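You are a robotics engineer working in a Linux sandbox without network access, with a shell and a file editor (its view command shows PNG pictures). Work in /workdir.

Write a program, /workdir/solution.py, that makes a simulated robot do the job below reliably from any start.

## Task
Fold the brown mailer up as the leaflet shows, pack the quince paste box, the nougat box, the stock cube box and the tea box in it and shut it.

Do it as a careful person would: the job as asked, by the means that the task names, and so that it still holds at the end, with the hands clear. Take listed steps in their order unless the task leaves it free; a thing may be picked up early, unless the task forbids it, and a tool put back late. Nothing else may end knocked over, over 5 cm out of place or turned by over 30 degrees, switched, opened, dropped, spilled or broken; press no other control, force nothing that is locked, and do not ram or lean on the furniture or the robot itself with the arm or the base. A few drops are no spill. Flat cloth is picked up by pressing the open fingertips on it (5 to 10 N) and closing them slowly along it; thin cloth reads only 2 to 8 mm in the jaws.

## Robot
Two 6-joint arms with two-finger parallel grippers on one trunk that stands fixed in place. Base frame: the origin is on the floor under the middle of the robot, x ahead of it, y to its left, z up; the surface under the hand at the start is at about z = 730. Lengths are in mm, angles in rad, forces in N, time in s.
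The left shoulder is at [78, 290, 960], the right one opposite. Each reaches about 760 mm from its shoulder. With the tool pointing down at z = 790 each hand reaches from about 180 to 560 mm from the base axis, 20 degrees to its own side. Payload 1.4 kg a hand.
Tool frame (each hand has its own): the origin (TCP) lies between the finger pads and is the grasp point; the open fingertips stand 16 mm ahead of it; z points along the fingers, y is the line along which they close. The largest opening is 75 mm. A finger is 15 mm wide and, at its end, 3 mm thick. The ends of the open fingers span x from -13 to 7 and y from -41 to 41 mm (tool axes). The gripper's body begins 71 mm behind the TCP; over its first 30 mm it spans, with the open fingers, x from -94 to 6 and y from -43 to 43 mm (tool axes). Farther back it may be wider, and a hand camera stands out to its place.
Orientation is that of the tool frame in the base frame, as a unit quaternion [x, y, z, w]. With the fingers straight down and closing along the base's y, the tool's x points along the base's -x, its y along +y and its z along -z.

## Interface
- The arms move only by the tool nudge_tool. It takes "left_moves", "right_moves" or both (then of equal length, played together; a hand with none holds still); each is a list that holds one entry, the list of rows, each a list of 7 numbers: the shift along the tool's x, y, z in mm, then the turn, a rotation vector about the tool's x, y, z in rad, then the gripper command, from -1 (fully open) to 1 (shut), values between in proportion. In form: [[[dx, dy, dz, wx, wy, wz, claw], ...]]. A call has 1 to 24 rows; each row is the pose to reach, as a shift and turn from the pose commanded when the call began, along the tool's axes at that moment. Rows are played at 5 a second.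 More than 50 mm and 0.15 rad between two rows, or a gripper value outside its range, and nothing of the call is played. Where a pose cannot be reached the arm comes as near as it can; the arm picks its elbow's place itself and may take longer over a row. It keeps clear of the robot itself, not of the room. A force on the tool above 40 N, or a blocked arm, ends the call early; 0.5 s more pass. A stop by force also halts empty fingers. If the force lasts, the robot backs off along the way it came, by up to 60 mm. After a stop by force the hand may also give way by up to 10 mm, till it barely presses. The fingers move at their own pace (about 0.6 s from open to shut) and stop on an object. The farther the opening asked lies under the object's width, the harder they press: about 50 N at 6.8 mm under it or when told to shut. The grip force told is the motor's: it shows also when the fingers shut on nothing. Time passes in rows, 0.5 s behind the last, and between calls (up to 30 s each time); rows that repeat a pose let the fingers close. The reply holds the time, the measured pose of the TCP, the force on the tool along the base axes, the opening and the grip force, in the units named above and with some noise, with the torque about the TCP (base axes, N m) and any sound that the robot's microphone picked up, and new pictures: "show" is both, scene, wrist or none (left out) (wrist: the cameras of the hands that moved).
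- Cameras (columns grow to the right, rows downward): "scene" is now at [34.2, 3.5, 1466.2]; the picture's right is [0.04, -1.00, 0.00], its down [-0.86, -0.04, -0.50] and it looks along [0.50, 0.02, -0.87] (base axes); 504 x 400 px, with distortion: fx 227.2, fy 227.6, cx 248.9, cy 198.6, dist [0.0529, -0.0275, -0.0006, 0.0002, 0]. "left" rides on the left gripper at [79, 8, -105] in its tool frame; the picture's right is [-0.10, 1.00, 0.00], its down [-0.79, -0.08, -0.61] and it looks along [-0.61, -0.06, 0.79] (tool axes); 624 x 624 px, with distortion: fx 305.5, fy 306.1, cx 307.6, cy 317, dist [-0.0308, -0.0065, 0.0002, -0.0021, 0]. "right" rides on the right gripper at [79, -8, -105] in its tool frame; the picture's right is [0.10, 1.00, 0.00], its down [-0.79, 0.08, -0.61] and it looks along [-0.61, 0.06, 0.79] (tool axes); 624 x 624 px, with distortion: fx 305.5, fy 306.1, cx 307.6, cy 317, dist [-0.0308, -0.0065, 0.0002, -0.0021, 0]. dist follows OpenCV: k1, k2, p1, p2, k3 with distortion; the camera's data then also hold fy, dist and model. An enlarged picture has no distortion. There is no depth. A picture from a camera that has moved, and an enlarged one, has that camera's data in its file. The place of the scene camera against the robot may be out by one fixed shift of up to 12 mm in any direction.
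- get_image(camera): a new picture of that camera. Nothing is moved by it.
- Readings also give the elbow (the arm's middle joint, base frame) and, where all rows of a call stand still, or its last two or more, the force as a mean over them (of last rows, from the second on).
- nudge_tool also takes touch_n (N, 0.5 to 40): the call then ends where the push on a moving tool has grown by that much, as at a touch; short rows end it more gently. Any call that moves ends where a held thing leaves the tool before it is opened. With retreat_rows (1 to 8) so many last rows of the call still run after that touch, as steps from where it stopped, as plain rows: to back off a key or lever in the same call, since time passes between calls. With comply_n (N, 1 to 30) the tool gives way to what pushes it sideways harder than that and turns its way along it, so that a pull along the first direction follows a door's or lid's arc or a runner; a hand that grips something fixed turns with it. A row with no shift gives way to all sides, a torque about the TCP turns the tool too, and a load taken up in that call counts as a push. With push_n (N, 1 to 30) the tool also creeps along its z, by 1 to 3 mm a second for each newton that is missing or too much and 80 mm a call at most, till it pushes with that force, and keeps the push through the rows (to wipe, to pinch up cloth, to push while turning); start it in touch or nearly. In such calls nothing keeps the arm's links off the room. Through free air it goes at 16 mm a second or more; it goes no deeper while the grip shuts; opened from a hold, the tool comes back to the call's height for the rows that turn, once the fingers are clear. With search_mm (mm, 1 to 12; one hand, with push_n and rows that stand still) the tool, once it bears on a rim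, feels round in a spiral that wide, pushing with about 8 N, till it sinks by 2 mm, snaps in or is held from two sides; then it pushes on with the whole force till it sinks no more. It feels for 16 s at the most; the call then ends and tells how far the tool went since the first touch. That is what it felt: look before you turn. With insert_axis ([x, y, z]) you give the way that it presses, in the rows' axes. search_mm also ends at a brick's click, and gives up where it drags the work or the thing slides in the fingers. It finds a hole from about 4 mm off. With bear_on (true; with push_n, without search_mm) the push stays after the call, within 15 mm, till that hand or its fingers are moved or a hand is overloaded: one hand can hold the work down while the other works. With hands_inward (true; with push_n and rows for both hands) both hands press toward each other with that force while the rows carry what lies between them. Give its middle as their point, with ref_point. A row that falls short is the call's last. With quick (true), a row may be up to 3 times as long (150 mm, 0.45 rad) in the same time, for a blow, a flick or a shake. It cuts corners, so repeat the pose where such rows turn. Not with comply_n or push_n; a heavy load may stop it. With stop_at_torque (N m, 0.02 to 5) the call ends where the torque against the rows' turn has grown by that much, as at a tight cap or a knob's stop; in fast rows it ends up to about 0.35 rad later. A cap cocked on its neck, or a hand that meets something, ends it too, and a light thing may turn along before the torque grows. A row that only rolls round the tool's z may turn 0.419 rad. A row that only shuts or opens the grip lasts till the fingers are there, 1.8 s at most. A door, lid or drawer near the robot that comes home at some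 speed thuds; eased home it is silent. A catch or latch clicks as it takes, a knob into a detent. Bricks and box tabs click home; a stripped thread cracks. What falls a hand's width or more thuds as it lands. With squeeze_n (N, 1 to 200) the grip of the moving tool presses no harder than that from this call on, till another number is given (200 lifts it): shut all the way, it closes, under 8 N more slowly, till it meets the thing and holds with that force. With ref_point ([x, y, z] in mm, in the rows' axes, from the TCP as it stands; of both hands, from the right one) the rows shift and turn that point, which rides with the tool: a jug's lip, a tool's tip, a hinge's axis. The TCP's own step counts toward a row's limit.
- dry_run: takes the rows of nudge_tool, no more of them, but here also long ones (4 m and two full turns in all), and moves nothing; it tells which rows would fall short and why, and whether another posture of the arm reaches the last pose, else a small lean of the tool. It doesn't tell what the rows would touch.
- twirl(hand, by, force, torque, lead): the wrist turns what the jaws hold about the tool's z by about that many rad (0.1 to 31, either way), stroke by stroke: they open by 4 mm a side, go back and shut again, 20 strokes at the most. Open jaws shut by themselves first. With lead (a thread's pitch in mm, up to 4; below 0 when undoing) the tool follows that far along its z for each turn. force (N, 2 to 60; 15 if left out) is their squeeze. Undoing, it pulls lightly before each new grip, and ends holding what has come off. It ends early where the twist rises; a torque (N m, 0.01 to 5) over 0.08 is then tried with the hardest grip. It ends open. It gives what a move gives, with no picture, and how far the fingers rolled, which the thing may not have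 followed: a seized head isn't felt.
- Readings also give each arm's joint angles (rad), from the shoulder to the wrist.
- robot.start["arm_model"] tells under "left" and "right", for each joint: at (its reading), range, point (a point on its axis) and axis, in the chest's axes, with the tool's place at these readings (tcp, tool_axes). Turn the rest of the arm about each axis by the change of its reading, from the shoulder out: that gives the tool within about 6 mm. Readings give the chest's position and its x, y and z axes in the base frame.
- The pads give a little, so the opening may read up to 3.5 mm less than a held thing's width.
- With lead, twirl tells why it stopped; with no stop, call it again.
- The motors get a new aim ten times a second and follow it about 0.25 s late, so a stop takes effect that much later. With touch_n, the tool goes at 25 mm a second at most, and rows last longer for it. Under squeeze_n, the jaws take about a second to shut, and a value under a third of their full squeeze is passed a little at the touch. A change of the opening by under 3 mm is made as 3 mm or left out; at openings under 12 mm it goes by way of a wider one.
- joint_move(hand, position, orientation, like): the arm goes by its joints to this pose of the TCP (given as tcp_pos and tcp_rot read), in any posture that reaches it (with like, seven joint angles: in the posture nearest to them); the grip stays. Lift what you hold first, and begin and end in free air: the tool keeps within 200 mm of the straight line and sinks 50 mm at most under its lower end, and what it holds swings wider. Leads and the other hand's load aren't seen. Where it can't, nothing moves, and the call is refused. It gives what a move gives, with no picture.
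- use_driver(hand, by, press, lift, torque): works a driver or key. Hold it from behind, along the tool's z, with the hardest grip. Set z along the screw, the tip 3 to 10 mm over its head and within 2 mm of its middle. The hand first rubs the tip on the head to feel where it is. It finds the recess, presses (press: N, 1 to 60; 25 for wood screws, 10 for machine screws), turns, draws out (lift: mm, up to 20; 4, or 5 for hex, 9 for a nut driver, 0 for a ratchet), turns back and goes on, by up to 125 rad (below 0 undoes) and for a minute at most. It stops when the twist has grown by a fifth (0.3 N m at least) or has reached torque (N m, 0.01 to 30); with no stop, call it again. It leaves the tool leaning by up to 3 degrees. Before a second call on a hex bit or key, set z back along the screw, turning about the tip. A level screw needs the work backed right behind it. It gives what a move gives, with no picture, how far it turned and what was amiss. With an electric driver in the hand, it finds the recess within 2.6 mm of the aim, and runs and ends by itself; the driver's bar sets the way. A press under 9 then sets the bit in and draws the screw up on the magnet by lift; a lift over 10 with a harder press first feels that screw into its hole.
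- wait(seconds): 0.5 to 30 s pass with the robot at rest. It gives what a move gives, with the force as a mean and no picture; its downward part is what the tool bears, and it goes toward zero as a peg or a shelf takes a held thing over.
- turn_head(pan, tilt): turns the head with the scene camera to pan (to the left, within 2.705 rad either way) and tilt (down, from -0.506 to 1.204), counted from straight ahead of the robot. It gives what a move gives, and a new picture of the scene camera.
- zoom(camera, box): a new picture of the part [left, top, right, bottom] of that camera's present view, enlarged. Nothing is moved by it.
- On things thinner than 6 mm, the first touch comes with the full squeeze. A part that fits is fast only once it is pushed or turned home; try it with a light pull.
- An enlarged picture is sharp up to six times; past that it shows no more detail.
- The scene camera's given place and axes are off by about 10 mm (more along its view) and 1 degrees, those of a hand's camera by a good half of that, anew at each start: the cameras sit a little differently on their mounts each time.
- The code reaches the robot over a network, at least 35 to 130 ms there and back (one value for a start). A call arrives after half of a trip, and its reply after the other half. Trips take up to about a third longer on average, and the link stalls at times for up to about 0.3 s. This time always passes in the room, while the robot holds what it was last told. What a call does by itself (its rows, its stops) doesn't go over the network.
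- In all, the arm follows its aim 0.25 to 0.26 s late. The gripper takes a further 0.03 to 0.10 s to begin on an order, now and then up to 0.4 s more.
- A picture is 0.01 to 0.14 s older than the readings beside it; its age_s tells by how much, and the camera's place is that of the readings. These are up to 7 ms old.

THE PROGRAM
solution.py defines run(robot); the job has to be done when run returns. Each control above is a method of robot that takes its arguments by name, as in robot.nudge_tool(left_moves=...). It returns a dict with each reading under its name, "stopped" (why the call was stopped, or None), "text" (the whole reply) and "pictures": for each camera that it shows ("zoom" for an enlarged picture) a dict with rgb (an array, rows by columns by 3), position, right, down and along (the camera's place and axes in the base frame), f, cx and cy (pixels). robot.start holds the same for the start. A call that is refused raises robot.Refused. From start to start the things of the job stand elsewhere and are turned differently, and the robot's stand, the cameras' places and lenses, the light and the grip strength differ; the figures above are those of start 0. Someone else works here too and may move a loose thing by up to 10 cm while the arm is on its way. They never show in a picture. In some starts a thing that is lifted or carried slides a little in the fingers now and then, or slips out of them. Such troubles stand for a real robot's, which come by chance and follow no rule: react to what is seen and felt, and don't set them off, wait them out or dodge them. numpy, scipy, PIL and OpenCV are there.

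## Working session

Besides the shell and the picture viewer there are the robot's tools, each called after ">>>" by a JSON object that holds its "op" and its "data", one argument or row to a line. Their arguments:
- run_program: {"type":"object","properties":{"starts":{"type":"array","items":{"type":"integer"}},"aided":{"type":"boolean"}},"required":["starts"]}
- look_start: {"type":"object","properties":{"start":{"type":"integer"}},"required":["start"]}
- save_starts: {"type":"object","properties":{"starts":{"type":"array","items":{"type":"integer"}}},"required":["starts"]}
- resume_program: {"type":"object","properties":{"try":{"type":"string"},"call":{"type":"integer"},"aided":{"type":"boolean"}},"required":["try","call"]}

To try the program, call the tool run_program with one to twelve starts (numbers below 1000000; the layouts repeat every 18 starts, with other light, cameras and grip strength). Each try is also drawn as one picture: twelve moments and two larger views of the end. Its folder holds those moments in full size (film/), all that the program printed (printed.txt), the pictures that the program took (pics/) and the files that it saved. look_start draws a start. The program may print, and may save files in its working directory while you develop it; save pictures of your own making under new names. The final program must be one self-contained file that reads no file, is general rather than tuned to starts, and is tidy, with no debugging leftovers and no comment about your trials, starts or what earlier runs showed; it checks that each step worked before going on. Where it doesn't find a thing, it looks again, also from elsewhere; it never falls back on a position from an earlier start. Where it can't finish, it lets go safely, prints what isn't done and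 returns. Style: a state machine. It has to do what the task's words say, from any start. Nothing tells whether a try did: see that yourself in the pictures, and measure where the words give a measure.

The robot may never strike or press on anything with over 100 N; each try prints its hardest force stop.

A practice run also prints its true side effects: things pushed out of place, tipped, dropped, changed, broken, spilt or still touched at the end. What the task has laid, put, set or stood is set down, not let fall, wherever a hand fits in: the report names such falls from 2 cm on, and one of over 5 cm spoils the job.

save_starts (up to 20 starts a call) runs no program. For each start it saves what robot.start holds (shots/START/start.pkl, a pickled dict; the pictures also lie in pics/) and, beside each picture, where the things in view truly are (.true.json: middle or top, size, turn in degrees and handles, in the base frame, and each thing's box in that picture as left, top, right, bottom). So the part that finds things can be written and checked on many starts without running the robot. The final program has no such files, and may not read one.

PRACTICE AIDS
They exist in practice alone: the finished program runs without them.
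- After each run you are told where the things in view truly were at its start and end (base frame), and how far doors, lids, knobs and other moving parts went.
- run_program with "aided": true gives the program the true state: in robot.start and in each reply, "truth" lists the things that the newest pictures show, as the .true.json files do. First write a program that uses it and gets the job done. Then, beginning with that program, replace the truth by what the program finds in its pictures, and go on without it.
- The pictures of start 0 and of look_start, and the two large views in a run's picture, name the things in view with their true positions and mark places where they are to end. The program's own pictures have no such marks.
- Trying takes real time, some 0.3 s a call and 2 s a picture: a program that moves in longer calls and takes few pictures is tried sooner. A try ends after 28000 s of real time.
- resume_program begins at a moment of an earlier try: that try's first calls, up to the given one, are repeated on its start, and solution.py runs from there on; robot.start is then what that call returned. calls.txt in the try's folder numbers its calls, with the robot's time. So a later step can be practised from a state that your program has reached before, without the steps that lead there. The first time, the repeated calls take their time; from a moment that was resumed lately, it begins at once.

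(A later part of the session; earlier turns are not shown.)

>>> {"op": "resume_program", "data": {
  "try": "025_start11",
  "call": 43,
  "aided": true
}}

```text
start 11: the program ran to its end; ended at 204 s after 62 calls; force stops 0; side effects: none; picture: runs/033_start11/film.png
truly, at the start (base frame, mm): brown mailer middle [392.0, 9.0, 731.0], turned -80.0 degrees; quince paste box middle [584.0, 423.0, 739.0], turned 153.0 degrees; brown mailer inside top [396.0, 10.0, 733.0], turned -80.0 degrees; nougat box middle [426.0, -305.0, 739.0], turned -129.0 degrees; stock cube box middle [591.0, 259.0, 739.0], turned -99.0 degrees; tea box middle [580.0, -180.0, 739.0], turned -139.0 degrees; brown mailer left inner wall middle [360.0, 197.0, 731.0], turned to 0.0 degrees (shut 90.0, open 0.0); brown mailer left wall top middle [365.0, 166.0, 731.0], turned to 0.0 degrees (shut 90.0, open 0.0); brown mailer left outer wall middle [370.0, 135.0, 731.0], turned to -0.0 degrees (shut 90.0, open 0.0); brown mailer left front ear middle [289.0, 113.0, 731.0], turned to -0.0 degrees (shut 90.0, open 0.0); brown mailer left back ear middle [454.0, 142.0, 731.0], turned to 0.0 degrees (shut 90.0, open 0.0); brown mailer right front ear middle [330.0, -123.0, 731.0], turned to -0.0 degrees (shut 90.0, open 0.0); brown mailer front wall middle [309.0, -5.0, 731.0], turned to 0.0 degrees (shut 90.0, open 0.0); brown mailer right outer wall middle [414.0, -116.0, 731.0], turned to -0.0 degrees (shut 90.0, open 0.0); brown mailer left lid wing middle [541.0, 145.0, 731.0], turned to 0.0 degrees (shut 90.0, open 0.0); brown mailer right wall top middle [419.0, -147.0, 731.0], turned to 0.0 degrees (shut 90.0, open 0.0)
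truly, at the end (base frame, mm): brown mailer middle [371.0, 284.0, 732.0], turned -177.0 degrees; quince paste box middle [462.0, 429.0, 739.0], turned -180.0 degrees; brown mailer inside top [371.0, 280.0, 733.0], turned -177.0 degrees; nougat box middle [328.0, -437.0, 739.0], turned 180.0 degrees; stock cube box middle [323.0, 429.0, 739.0], turned 180.0 degrees; tea box middle [472.0, -438.0, 739.0], turned -180.0 degrees; brown mailer right front ear middle [246.0, 360.0, 732.0], turned to 0.6 degrees (shut 90.0, open 0.0); brown mailer tuck flap middle [383.0, 80.0, 826.0], turned to -73.4 degrees (shut 90.0, open 0.0); brown mailer front wall middle [366.0, 368.0, 732.0], turned to 0.5 degrees (shut 90.0, open 0.0); brown mailer right outer wall middle [244.0, 276.0, 732.0], turned to 0.0 degrees (shut 90.0, open 0.0); brown mailer right wall top middle [212.0, 274.0, 732.0], turned to -0.2 degrees (shut 90.0, open 0.0); brown mailer left front ear middle [485.0, 374.0, 732.0], turned to 0.4 degrees (shut 90.0, open 0.0); brown mailer right inner wall middle [181.0, 272.0, 731.0], turned to -0.2 degrees (shut 90.0, open 0.0); brown mailer lid middle [379.0, 142.0, 804.0], turned to 0.1 degrees (shut 90.0, open 0.0); brown mailer right lid wing middle [272.0, 135.0, 805.0], turned to 0.2 degrees (shut 90.0, open 0.0); brown mailer left lid wing middle [487.0, 148.0, 805.0], turned to 0.0 degrees (shut 90.0, open 0.0)
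truly, parts that move: brown mailer left inner wall turns from 90 (shut) to 0 (open) degrees: 0 at the start, 0 to 0 on the way, 0 at the end; brown mailer left wall top turns from 90 (shut) to 0 (open) degrees: 0 at the start, 0 to 0 on the way, -0 at the end; brown mailer left outer wall turns from 90 (shut) to 0 (open) degrees: -0 at the start, -0 to 1.2 on the way, 0.2 at the end; brown mailer left front ear turns from 90 (shut) to 0 (open) degrees: -0 at the start, -0 to 0.4 on the way, 0.4 at the end; brown mailer left back ear turns from 90 (shut) to 0 (open) degrees: 0 at the start, -0.8 to 0 on the way, -0 at the end; brown mailer right front ear turns from 90 (shut) to 0 (open) degrees: -0 at the start, -0 to 0.6 on the way, 0.6 at the end; brown mailer front wall turns from 90 (shut) to 0 (open) degrees: 0 at the start, -0.1 to 11.7 on the way, 0.5 at the end; brown mailer right outer wall turns from 90 (shut) to 0 (open) degrees: -0 at the start, -0 to 4 on the way, 0 at the end
1.0] -176.0 44 back=44 front=7 Router=4
lift60.0 tip [ 36. -38. 140.] lag [  0. -11.  -6.] F [  2. -10.   6.] [58]  [382.0, 54.0, 776.0] -176.0 51 back=51 front=10 Router=4
lift70.0 tip [ 36. -22. 150.] lag [  1. -21.  -8.] F [  1. -10.   8.] [60]  [383.0, 49.0, 779.0] -176.0 57 back=56 front=12 Router=4
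rel tip [  35. -125.  155.] lag [ 0.  2. -1.] F [ 1. -1. -1.] [62]  [381.0, 72.0, 750.0] -176.0 19 back=20 Router=3
free tip [130. 539. 216.] lag [ 1. -1.  2.] F [ 2. -0. -1.] [65]  [381.0, 72.0, 751.0] -176.0 20 back=20
CHECKPOINT vee call 65
tip35 tip [  0. -19.  53.] lag [ 0. -2. -1.] F [-2.  1.  0.] [68]  [381.0, 72.0, 751.0] -176.0 20 back=20
tip20 tip [ -1. -29.  35.] lag [-1. -1.  1.] F [-0.  1.  1.] [70]  [381.0, 72.0, 750.0] -176.0 18 back=20
tip10 tip [  1. -33.  19.] lag [ 1. -1.  0.] F [-0.  1.  2.] [72]  [381.0, 76.0, 736.0] -176.0 4 back=20
tip1 tip [  1. -34.   5.] lag [ 1. -1.  1.] F [1. 0. 2.] [74]  [381.0, 76.0, 731.0] -176.0 0 back=20
in tip [-17. 126.  32.] lag [-16.  22.  16.] F [ 0. 17.  6.] [78]  [380.0, 143.0, 731.0] -174.0 0 back=23 lid=-1 tuck=-3
th35 tip [-14. 105.  69.] lag [-15.  11.  40.] F [-0. 15.  7.] [80]  [380.0, 143.0, 731.0] -174.0 0 back=33 tuck=-7
th50 tip [-13.  95.  82.] lag [-14.  10.  43.] F [-1. 15.  7.] [82]  [380.0, 143.0, 731.0] -174.0 0 back=37 tuck=-10
th70 tip [-11.  59.  83.] lag [-11. -12.  37.] F [0. 5. 4.] [84]  [380.0, 144.0, 731.0] -174.0 0 back=60 lid=5 tuck=-74
th90 tip [-6. 41. 67.] lag [ -6. -15.  19.] F [-0.  3.  1.] [86]  [380.0, 144.0, 731.0] -174.0 0 back=73 lid=5 tuck=-105
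th110 tip [ 0. 22. 58.] lag [  0. -18.  13.] F [3. 4. 3.] [88]  [380.0, 144.0, 731.0] -174.0 0 back=86 lid=5 tuck=-125
th124 tip [ 3. 14. 50.] lag [  3. -16.  11.] F [2. 3. 5.] [90]  [380.0, 144.0, 731.0] -174.0 0 back=90 lid=5 tuck=-140
th130 tip [ 5. 19. 28.] lag [ 4. -8. -8.] F [0. 0. 1.] [94]  [375.0, 265.0, 732.0] -176.0 0 back=48 lid=2 tuck=-72
th136 tip [ 8. 16. 18.] lag [  7.  -7. -16.] F [1. 2. 1.] [96]  [373.0, 274.0, 731.0] -176.0 0 back=44 tuck=-73
th140 tip [13. 16.  4.] lag [ 12.  -6. -27.] F [2. 3. 2.] [98]  [371.0, 284.0, 731.0] -177.0 0 back=40 tuck=-73
th120 tip [ 4. 29. 40.] lag [ 3. -4. -1.] F [-1. -1. -1.] [100]  [371.0, 284.0, 732.0] -177.0 0 back=40 tuck=-73
th100 tip [ 3. 50. 43.] lag [ 2.  1. -4.] F [-1. -1. -2.] [102]  [371.0, 284.0, 732.0] -177.0 0 back=40 tuck=-73
th60 tip [ 0. 80. 43.] lag [0. 1. 2.] F [-0. -1.  1.] [104]  [371.0, 284.0, 732.0] -177.0 0 back=40 tuck=-73
CHECKPOINT back call 105
```

View /workdir/runs/033_start11/sheet0.png

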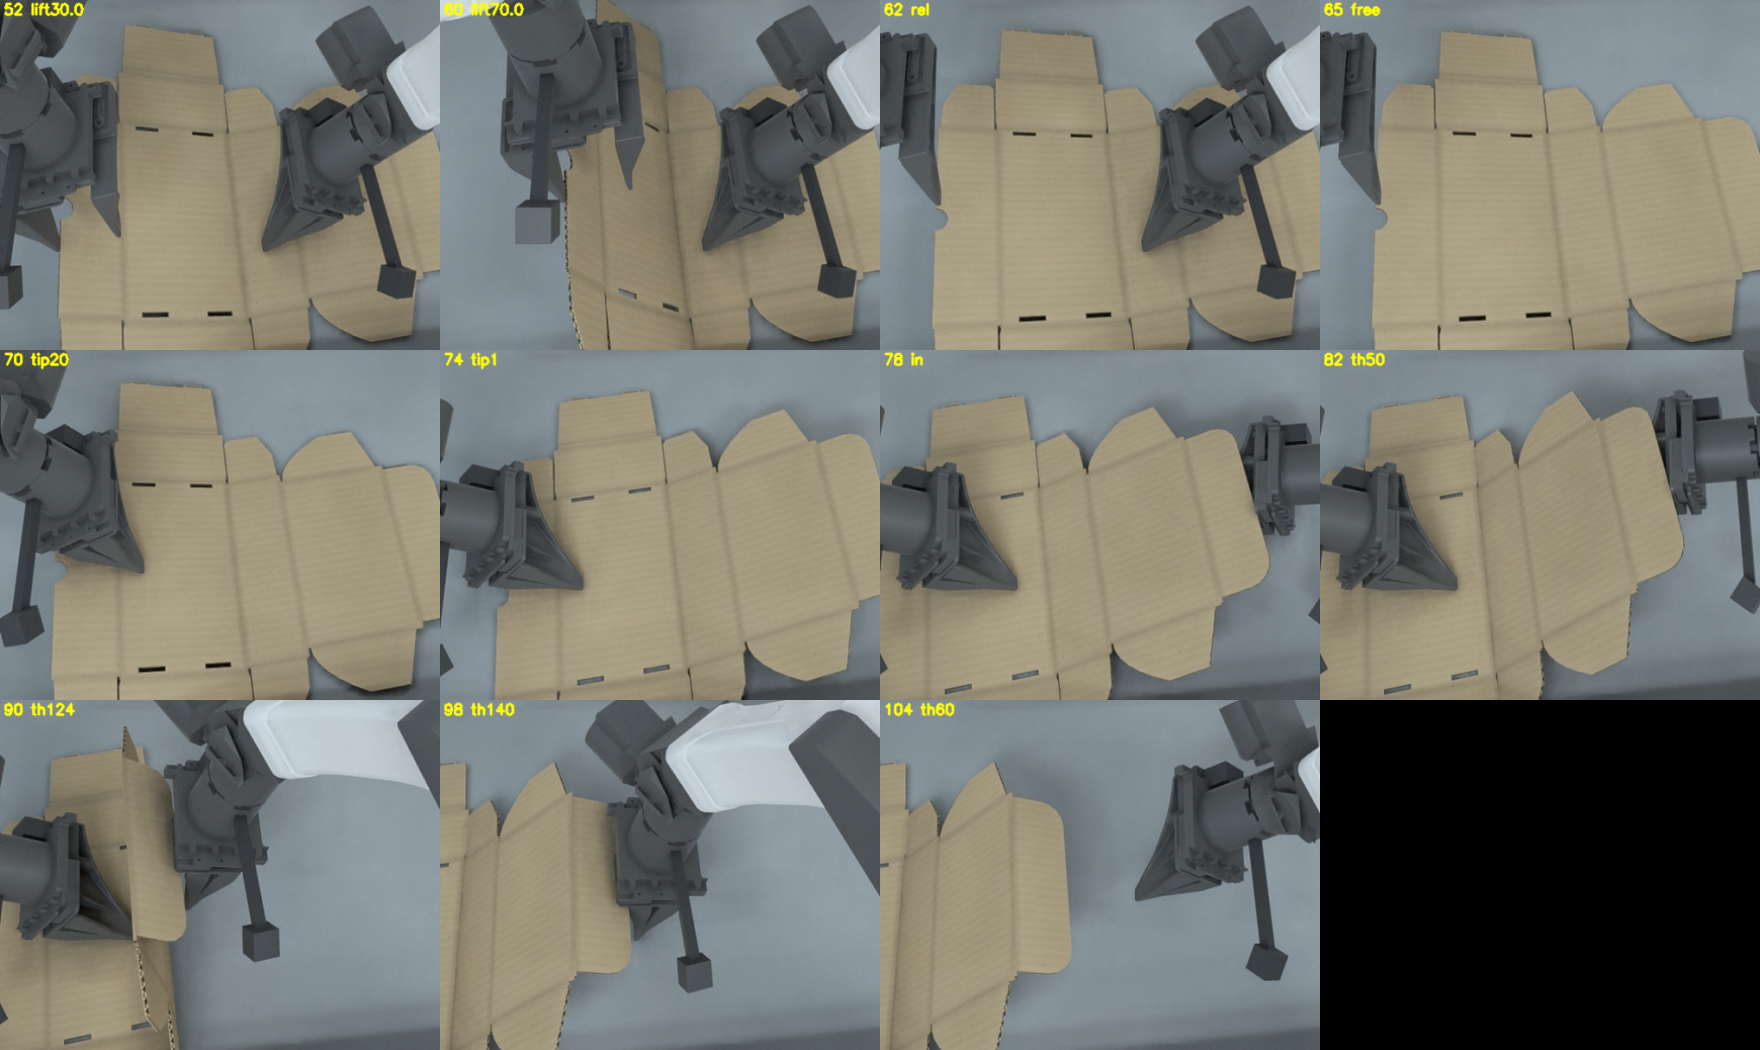

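```bash
cd /workdir/dev; ls; wc -l *.py; cat build.sh; cat a_math.py b_arm.py c_rig.py
```

```text
a_math.py
b_arm.py
build.sh
c_rig.py
d_view.py
e1.py
e2.py
e_blank.py
f_boxes.py
f_cal.py
g_job0.py
kin.py
lib.py
m1.py
m2.py
mot0.py
vis0.py
x1.py
x10.py
x11.py
x12.py
x13.py
x14.py
x15.py
x16.py
x17.py
x18.py
x2.py
x3.py
x4.py
x5.py
x6.py
x7.py
x8.py
x9.py
y_prim.py
y_shift.py
z_dev.py
   102 a_math.py
   141 b_arm.py
   153 c_rig.py
    66 d_view.py
    13 e1.py
    29 e2.py
   143 e_blank.py
    37 f_boxes.py
    54 f_cal.py
    60 g_job0.py
    59 kin.py
   660 lib.py
    20 m1.py
    17 m2.py
    41 mot0.py
    98 vis0.py
    29 x1.py
    25 x10.py
    25 x11.py
    21 x12.py
    32 x13.py
    27 x14.py
    41 x15.py
    27 x16.py
    21 x17.py
    30 x18.py
    24 x2.py
    28 x3.py
    42 x4.py
    22 x5.py
    26 x6.py
    43 x7.py
    35 x8.py
    49 x9.py
    45 y_prim.py
    19 y_shift.py
    68 z_dev.py
  2372 total
cd /workdir/dev; cat a_math.py b_arm.py c_rig.py d_view.py e_blank.py f_cal.py f_boxes.py "$@" > ../solution.py; python3 -m py_compile ../solution.py
import math

import cv2
import numpy as np
from scipy.ndimage import map_coordinates
from scipy.optimize import least_squares
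from scipy.spatial.transform import Rotation

TABLE = 730.0
UP = np.array([0.0, 0.0, 1.0])
DOWN = np.diag([-1.0, 1.0, -1.0])
SIDE = {"left": 1, "right": -1}
OTHER = {"left": "right", "right": "left"}


# ---------------------------------------------------------------- geometry

def unit(v):
    v = np.asarray(v, float)
    return v / np.linalg.norm(v)


def rot(v):
    """Rotation matrix of a rotation vector."""
    return cv2.Rodrigues(np.array(v, float))[0]


def log(R):
    """Rotation vector of a rotation matrix."""
    w = np.array([R[2, 1] - R[1, 2], R[0, 2] - R[2, 0], R[1, 0] - R[0, 1]]) / 2
    s, c = math.sqrt(w @ w), (R[0, 0] + R[1, 1] + R[2, 2] - 1) / 2
    if c < -0.9:
        return Rotation.from_matrix(R).as_rotvec()
    return w if s < 1e-9 else w * (math.atan2(s, c) / s)


def pose(R=None, p=(0, 0, 0)):
    T = np.eye(4)
    if R is not None:
        T[:3, :3] = R
    T[:3, 3] = p
    return T


def inv(T):
    return pose(T[:3, :3].T, -T[:3, :3].T @ T[:3, 3])


def carry(T, P):
    return np.asarray(P, float) @ T[:3, :3].T + T[:3, 3]


def twist(x):
    return pose(rot(x[3:]), x[:3])


def hinge(point, axis, angle):
    R = rot(axis * angle)
    return pose(R, point - R @ point)


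def shifted(T, d):
    return pose(T[:3, :3], T[:3, 3] + d)


def blend(A, B, t):
    return pose(rot(log(B[:3, :3] @ A[:3, :3].T) * t) @ A[:3, :3], A[:3, 3] * (1 - t) + B[:3, 3] * t)


def gap(A, B):
    """Distance and angle between two poses."""
    return np.linalg.norm(A[:3, 3] - B[:3, 3]), np.linalg.norm(log(A[:3, :3].T @ B[:3, :3]))


def axes(z, x=None, y=None):
    """Orientation with this z axis and, as nearly as possible, this x or y axis."""
    z = unit(z)
    if x is None:
        x = np.cross(y, z)
    x = unit(x - z * np.dot(x, z))
    return np.c_[x, np.cross(z, x), z]


def flat_pose(x, y, yaw, z):
    return pose(rot([0, 0, yaw]), (x, y, z))


def yaw_of(T):
    return math.atan2(T[1, 0], T[0, 0])


def wrap(a):
    return (a + math.pi) % (2 * math.pi) - math.pi


def cosd(a):
    return math.cos(math.radians(a))


def sind(a):
    return math.sin(math.radians(a))


# ---------------------------------------------------------------- one arm

JOINTS = [0, 1, 3, 4, 5, 6]
REST = np.array([0, 0, np.pi / 2, 0, np.pi / 2, 0])
LINK_MASS = np.array([0.15, 1.47, 0.98, 0.46, 0.35, 0.75])
LINK_CENTRE = np.array([[10, 0, 21], [20, 0, 173], [150, 0, 359], [325, 0, 411], [350, 0, 365], [430, 0, 361.0]])
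FLEX = np.radians([0, 0.08, 0, 0.52, 0.9, 0])       # give of each joint under gravity, per N m
STIFFNESS = np.array([80, 80, 80, 10, 10, 10.0])    # of the motors, in N m per rad
FRICTION = np.radians([0.18, 0.55, 0.42, 0.32, 0.42, 0.3])   # how far each joint trails its aim


def read_pose(reply, hand):
    return pose(Rotation.from_quat(reply[hand + "_tcp_rot"]).as_matrix(), reply[hand + "_tcp_pos"])


def camera_pose(picture):
    return pose(np.c_[unit(picture["right"]), unit(picture["down"]), unit(picture["along"])], picture["position"])


class Arm:
    """Kinematics of an arm as its motors read it, and as it truly is once calibrated."""

    def __init__(self, hand, start):
        self.hand, self.side = hand, SIDE[hand]
        model = start["arm_model"][hand]
        chest = pose(np.array(start["chest axes"]).T.round(), np.round(start["chest position"]))
        at = np.array(model["at"])[JOINTS]
        self.low, self.high = np.array(model["range"])[JOINTS].T
        self.points = carry(chest, np.array(model["point"])[JOINTS])
        self.axes = np.array([unit(a) for a in np.array(model["axis"])[JOINTS]])
        self.tip = chest @ pose(axes(model["tool_axes"][2], x=np.array(model["tool_axes"][0])), model["tcp"])
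        links = self.links(2 * REST - at)
        self.points = np.array([carry(L, p) for L, p in zip(links, self.points)])
        self.axes = np.array([(L[:3, :3] @ a).round() for L, a in zip(links, self.axes)])
        self.tip = links[-1] @ self.tip
        self.tip[:3, :3] = self.tip[:3, :3].round()
        self.root = pose(None, self.points[0])
        self.mount = inv(self.nominal(at)) @ camera_pose(start["pictures"][hand])
        self.set_errors(np.zeros(22))
        self.q = at                                 # the joints as wanted
        self.aim = read_pose(start, hand)           # the pose last commanded
        self.lead = np.zeros(6)                     # the way each joint last went, -1 to 1
        self.force = np.zeros(3)                    # the force that the fingertips are to exert
        self.sent = at                              # the joints last aimed at, friction aside
        self.opening = float(np.clip(start[hand + "_gripper_width"], 0, 75))

    def set_errors(self, x):
        self.errors = np.array(x)
        self.base = self.root @ twist(x[0:6]) @ inv(self.root)
        self.offset = np.r_[0, x[6:10], 0]
        self.flange = twist(x[10:16])
        self.lens = self.mount @ twist(x[16:22])

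    def links(self, q):
        T, out = np.eye(4), []
        for point, axis, angle in zip(self.points, self.axes, q - REST):
            T = T @ hinge(point, axis, angle)
            out.append(T)
        return out

    def nominal(self, q):
        return self.links(q)[-1] @ self.tip

    def sag(self, q):
        L = np.array(self.links(q))
        R, t = L[:, :3, :3], L[:, :3, 3]
        centre = np.einsum("nij,nj->ni", R, LINK_CENTRE + self.points[0]) + t
        point, axis = np.einsum("nij,nj->ni", R, self.points) + t, np.einsum("nij,nj->ni", R, self.axes)
        weight = LINK_MASS * 9.81e-3
        lever = np.cumsum((centre * weight[:, None])[::-1], 0)[::-1] - point * np.cumsum(weight[::-1])[::-1, None]
        return FLEX * (axis[:, 1] * lever[:, 0] - axis[:, 0] * lever[:, 1])

    def tool(self, q=None):
        q = self.q if q is None else q
        return self.base @ self.nominal(q + self.offset + self.sag(q)) @ self.flange

    def jacobian(self, L, at):
        axis = np.einsum("nij,nj->ni", L[:, :3, :3], self.axes)
        point = np.einsum("nij,nj->ni", L[:, :3, :3], self.points) + L[:, :3, 3]
        return np.cross(axis, at - point).T, axis.T

    def strain(self, q, force):
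        """How far the joints have to be aimed past q for the fingertips to exert this force."""
        if not force.any():
            return np.zeros(6)
        L = np.array(self.links(q))
        return self.jacobian(L, carry(L[-1] @ self.tip, (0, 0, 16)))[0].T @ force / 1000 / STIFFNESS

    def descend(self, goal, q, steps=40):
        """Joints that bring the nominal chain to the goal, and the miss in mm."""
        scale = np.array([1, 1, 1, 200, 200, 200.0])
        for _ in range(steps):
            L = np.array(self.links(q))
            T = L[-1] @ self.tip
            miss = np.r_[goal[:3, 3] - T[:3, 3], log(goal[:3, :3] @ T[:3, :3].T)] * scale
            if np.abs(miss).max() < 0.02:
                break
            J = np.vstack(self.jacobian(L, T[:3, 3])) * scale[:, None]
            step = np.linalg.solve(J.T @ J + 20 * np.eye(6), J.T @ miss)
            q = np.clip(q + step * min(1, 0.4 / np.abs(step).max()), self.low + 0.03, self.high - 0.03)
        return q, np.linalg.norm(miss)

    def solve(self, T, q=None):
        """Joint readings at which the tool truly has the pose T, and the miss in mm."""
        goal = inv(self.base) @ T @ inv(self.flange)
        if q is None:
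            wrist = carry(goal, (-44, 0, -166)) - self.points[0]
            turn = -self.side * math.atan2(wrist[1], wrist[0])
            q = np.array([turn, 0.6, 1.5, 0.6, 1.57, 0])
            q[5] = min(np.linspace(-1.8, 1.8, 5), key=lambda r: gap(self.nominal(np.r_[q[:5], r]), goal)[1])
        else:
            q = q + self.offset
        bent, miss = self.descend(goal, q)
        q = bent - self.offset - self.sag(bent - self.offset)
        return q, miss + 200 * np.abs(q - np.clip(q, self.low + 0.02, self.high - 0.02)).sum()

    def balls(self, q, opening):
        """Balls (x, y, z, radius) that stand for the hand, its camera, the wrist and the forearm."""
        L = [self.base @ T for T in self.links(q + self.offset)]
        tool, w = L[5] @ self.tip @ self.flange, opening / 2
        finger = [(0, 1, 12, 5), (-6, 3, 0, 10), (-14, 6, -18, 14), (-10, 12, -45, 17), (-45, 12, -45, 17), (-78, 13, -56, 16)]
        hand = [(x, s * (y + w), z, r) for x, y, z, r in finger for s in (1, -1)]
        hand += [(x, y, -76, 20) for x in (-10, -44, -78) for y in (-29, 0, 29)]
        hand += [(-44, 0, z, 33) for z in (-105, -135, -170)] + [(x, 0, -105, 8) for x in (5, 25, 45, 62)]
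        hand = np.array(hand + [(79, 8 * self.side, -105, 18)], float)
        elbow, wrist, knuckle = carry(L[2], self.points[2]), carry(L[2], self.points[3]), self.points[4]
        rest = [(*carry(L[3], knuckle + UP * h), 38) for h in (0, 28)] + [(*wrist, 48)]
        rest += [(*carry(L[3], knuckle + (-40, 0, -10)), 38)] + [(*(wrist + (elbow - wrist) * t), 48) for t in (0.25, 0.5, 0.75)]
        return np.r_[np.c_[carry(tool, hand[:, :3]), hand[:, 3]], rest]

    def read_joints(self, reply):
        """The joints in a reply, refined by the more finely given poses of the tool and its camera."""
        q = np.array(reply[self.hand + "_joint angles"])[JOINTS]
        T = self.nominal(q)
        T[:3, 3] = reply[self.hand + "_tcp_pos"]
        picture = reply.get("pictures", {}).get(self.hand)
        if picture:
            T[:3, :3] = camera_pose(picture)[:3, :3] @ self.mount[:3, :3].T
        return self.descend(T, q, 3)[0]


# ---------------------------------------------------------------- both arms

class Trouble(Exception):
    """A step did not go as planned."""


def body_room(balls):
    """Clearance of the balls from the plate that carries the arms."""
    outside = np.c_[balls[:, 0] - 160, np.abs(balls[:, 2] - 842) - 12].clip(0)
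    return (np.linalg.norm(outside, axis=1) - balls[:, 3]).min()


def room_between(a, b):
    return (np.linalg.norm(a[:, None, :3] - b[None, :, :3], axis=2) - a[:, None, 3] - b[None, :, 3]).min()


class Track:
    """A motion of one hand under construction: rows of joint readings, finger opening and fingertip force."""

    def __init__(self, arm):
        self.arm, self.rows = arm, []
        self.q, self.opening, self.force = arm.q, arm.opening, arm.force

    def add(self, q, opening=None, force=None):
        self.q = q
        self.opening = self.opening if opening is None else opening
        self.force = self.force if force is None else np.array(force, float)
        self.rows.append((self.q, self.opening, self.force))
        return self

    def hold(self, rows=1, opening=None):
        for _ in range(rows):
            self.add(self.q, opening)
        return self

    def press(self, force, rows=3):
        """Changes the force evenly, staying in place."""
        for f in np.linspace(self.force, force, rows + 1)[1:]:
            self.add(self.q, force=f)
        return self

    def line(self, *poses, step=30.0, turn=0.11, opening=None, force=None):
        """Straight lines through the poses; the opening and the force change evenly along the first one."""
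        for B in poses:
            A, first = self.arm.tool(self.q), np.r_[self.opening, self.force]
            last = np.r_[self.opening if opening is None else opening, self.force if force is None else force]
            distance, angle = gap(A, B)
            n = max(1, math.ceil(max(distance / step, angle / turn) - 1e-3))
            for i in range(1, n + 1):
                q, miss = self.arm.solve(blend(A, B, i / n), self.q)
                if miss > 3:
                    raise Trouble(f"the {self.arm.hand} hand cannot reach {B[:3, 3].round()}")
                now = first + (last - first) * i / n
                self.add(q, now[0], now[1:])
        return self

    def swing(self, goal, opening=None):
        """A move joint by joint to a pose or to joint readings."""
        if np.shape(goal) == (4, 4):
            T = goal
            goal, miss = self.arm.solve(T)
            if miss > 3:
                raise Trouble(f"the {self.arm.hand} hand cannot reach {T[:3, 3].round()}")
        first = self.q
        tools = [self.arm.nominal(first + (goal - first) * t) for t in np.linspace(0, 1, 9)]
        pace = max(max(d / 38, a / 0.115) for d, a in (gap(A, B) for A, B in zip(tools, tools[1:])))
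        n = max(1, math.ceil(8 * max(pace, np.abs(goal - first).max() / 8 / 0.2)))
        for i in range(1, n + 1):
            self.add(first + (goal - first) * i / n, opening)
        return self


class Rig:
    """Sends tracks to the robot, making up for joint friction, and takes pictures."""

    def __init__(self, robot):
        self.robot, self.reply = robot, robot.start
        self.arms = {hand: Arm(hand, robot.start) for hand in SIDE}
        self.scene = {k: v for k, v in robot.start["pictures"]["scene"].items() if k != "rgb"}
        self.size = robot.start["pictures"]["scene"]["rgb"].shape[1::-1]
        self.eye = camera_pose(self.scene)

    def track(self, hand):
        return Track(self.arms[hand])

    def play(self, *tracks, **options):
        """Plays the tracks together; raises Trouble where a call is stopped or falls short."""
        tracks = [t for t in tracks if t.rows]
        sent = [t.arm.aim for t in tracks]
        rows = self.aims(tracks)
        for first in range(0, len(rows), 24):
            part, moves = rows[first:first + 24], {}
            for k, track in enumerate(tracks):
                steps = [(inv(sent[k]) @ row[k][0], row[k][1]) for row in part]
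                moves[track.arm.hand + "_moves"] = [[[*D[:3, 3].tolist(), *log(D[:3, :3]).tolist(), 1 - w / 37.5] for D, w in steps]]
                sent[k] = part[-1][k][0]
            extra = {k: v for k, v in options.items() if k != "show" or first + 24 >= len(rows)}
            self.reply = self.robot.nudge_tool(**moves, **extra)
            if self.reply["stopped"] or "out of reach" in self.reply["text"]:
                for track in tracks:
                    self.take_over(track.arm)
                short = [line for line in self.reply["text"].split("\n") if "out of reach" in line]
                raise Trouble(f"a move was cut short: {self.reply['stopped'] or short[0]}")
        return self.reply

    @staticmethod
    def aims(tracks):
        """Row by row, the pose and opening to command for each track, in steps that a row may take."""
        rows = []
        for i in range(max((len(t.rows) for t in tracks), default=0)):
            before = [t.arm.aim for t in tracks]
            for track in tracks:
                arm = track.arm
                arm.q, arm.opening, arm.force = track.rows[min(i, len(track.rows) - 1)]
                q = arm.q + arm.strain(arm.q, arm.force)
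                arm.lead = np.clip(arm.lead + (q - arm.sent) / (0.5 * FRICTION), -1, 1)
                arm.sent, arm.aim = q, arm.nominal(q + FRICTION * arm.lead)
            n = math.ceil(max(max(d / 48, a / 0.143, 1) for d, a in (gap(A, t.arm.aim) for A, t in zip(before, tracks))))
            rows += [[(blend(A, t.arm.aim, j / n), t.arm.opening) for A, t in zip(before, tracks)] for j in range(1, n + 1)]
        return rows

    def take_over(self, arm):
        """Goes on from where the arm reads to be."""
        arm.q, arm.aim = arm.read_joints(self.reply), read_pose(self.reply, arm.hand)
        arm.sent, arm.lead, arm.force = arm.q, np.zeros(6), np.zeros(3)

    def where(self, hand):
        """The true pose of the tool by the last readings."""
        arm = self.arms[hand]
        return arm.tool(arm.read_joints(self.reply))

    def lag(self, hand):
        """How far the tool is from where it is wanted."""
        return self.where(hand)[:3, 3] - self.arms[hand].tool()[:3, 3]

    def look(self, points, margin=20.0):
        """An enlarged scene picture that holds these points."""
        corners = np.concatenate([np.reshape(points, (-1, 3)) + d for d in np.r_[np.eye(3), -np.eye(3)] * margin])
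        xy = project(self.scene, self.eye, corners)
        size = np.array(self.size, float)
        half = size / 2 * np.clip((np.ptp(xy, axis=0) / size).max(), 1 / 6, 1)
        middle = np.clip((xy.min(0) + xy.max(0)) / 2, half, size - half)
        box = np.r_[middle - half, middle + half].round().astype(int).tolist()
        return View(self.robot.zoom(camera="scene", box=box)["pictures"]["zoom"], self.eye)

    def hand_view(self, hand):
        """The picture of that hand's camera in the last reply."""
        arm = self.arms[hand]
        view = View(self.reply["pictures"][hand], self.where(hand) @ arm.lens)
        view.joints = arm.read_joints(self.reply)
        return view
```

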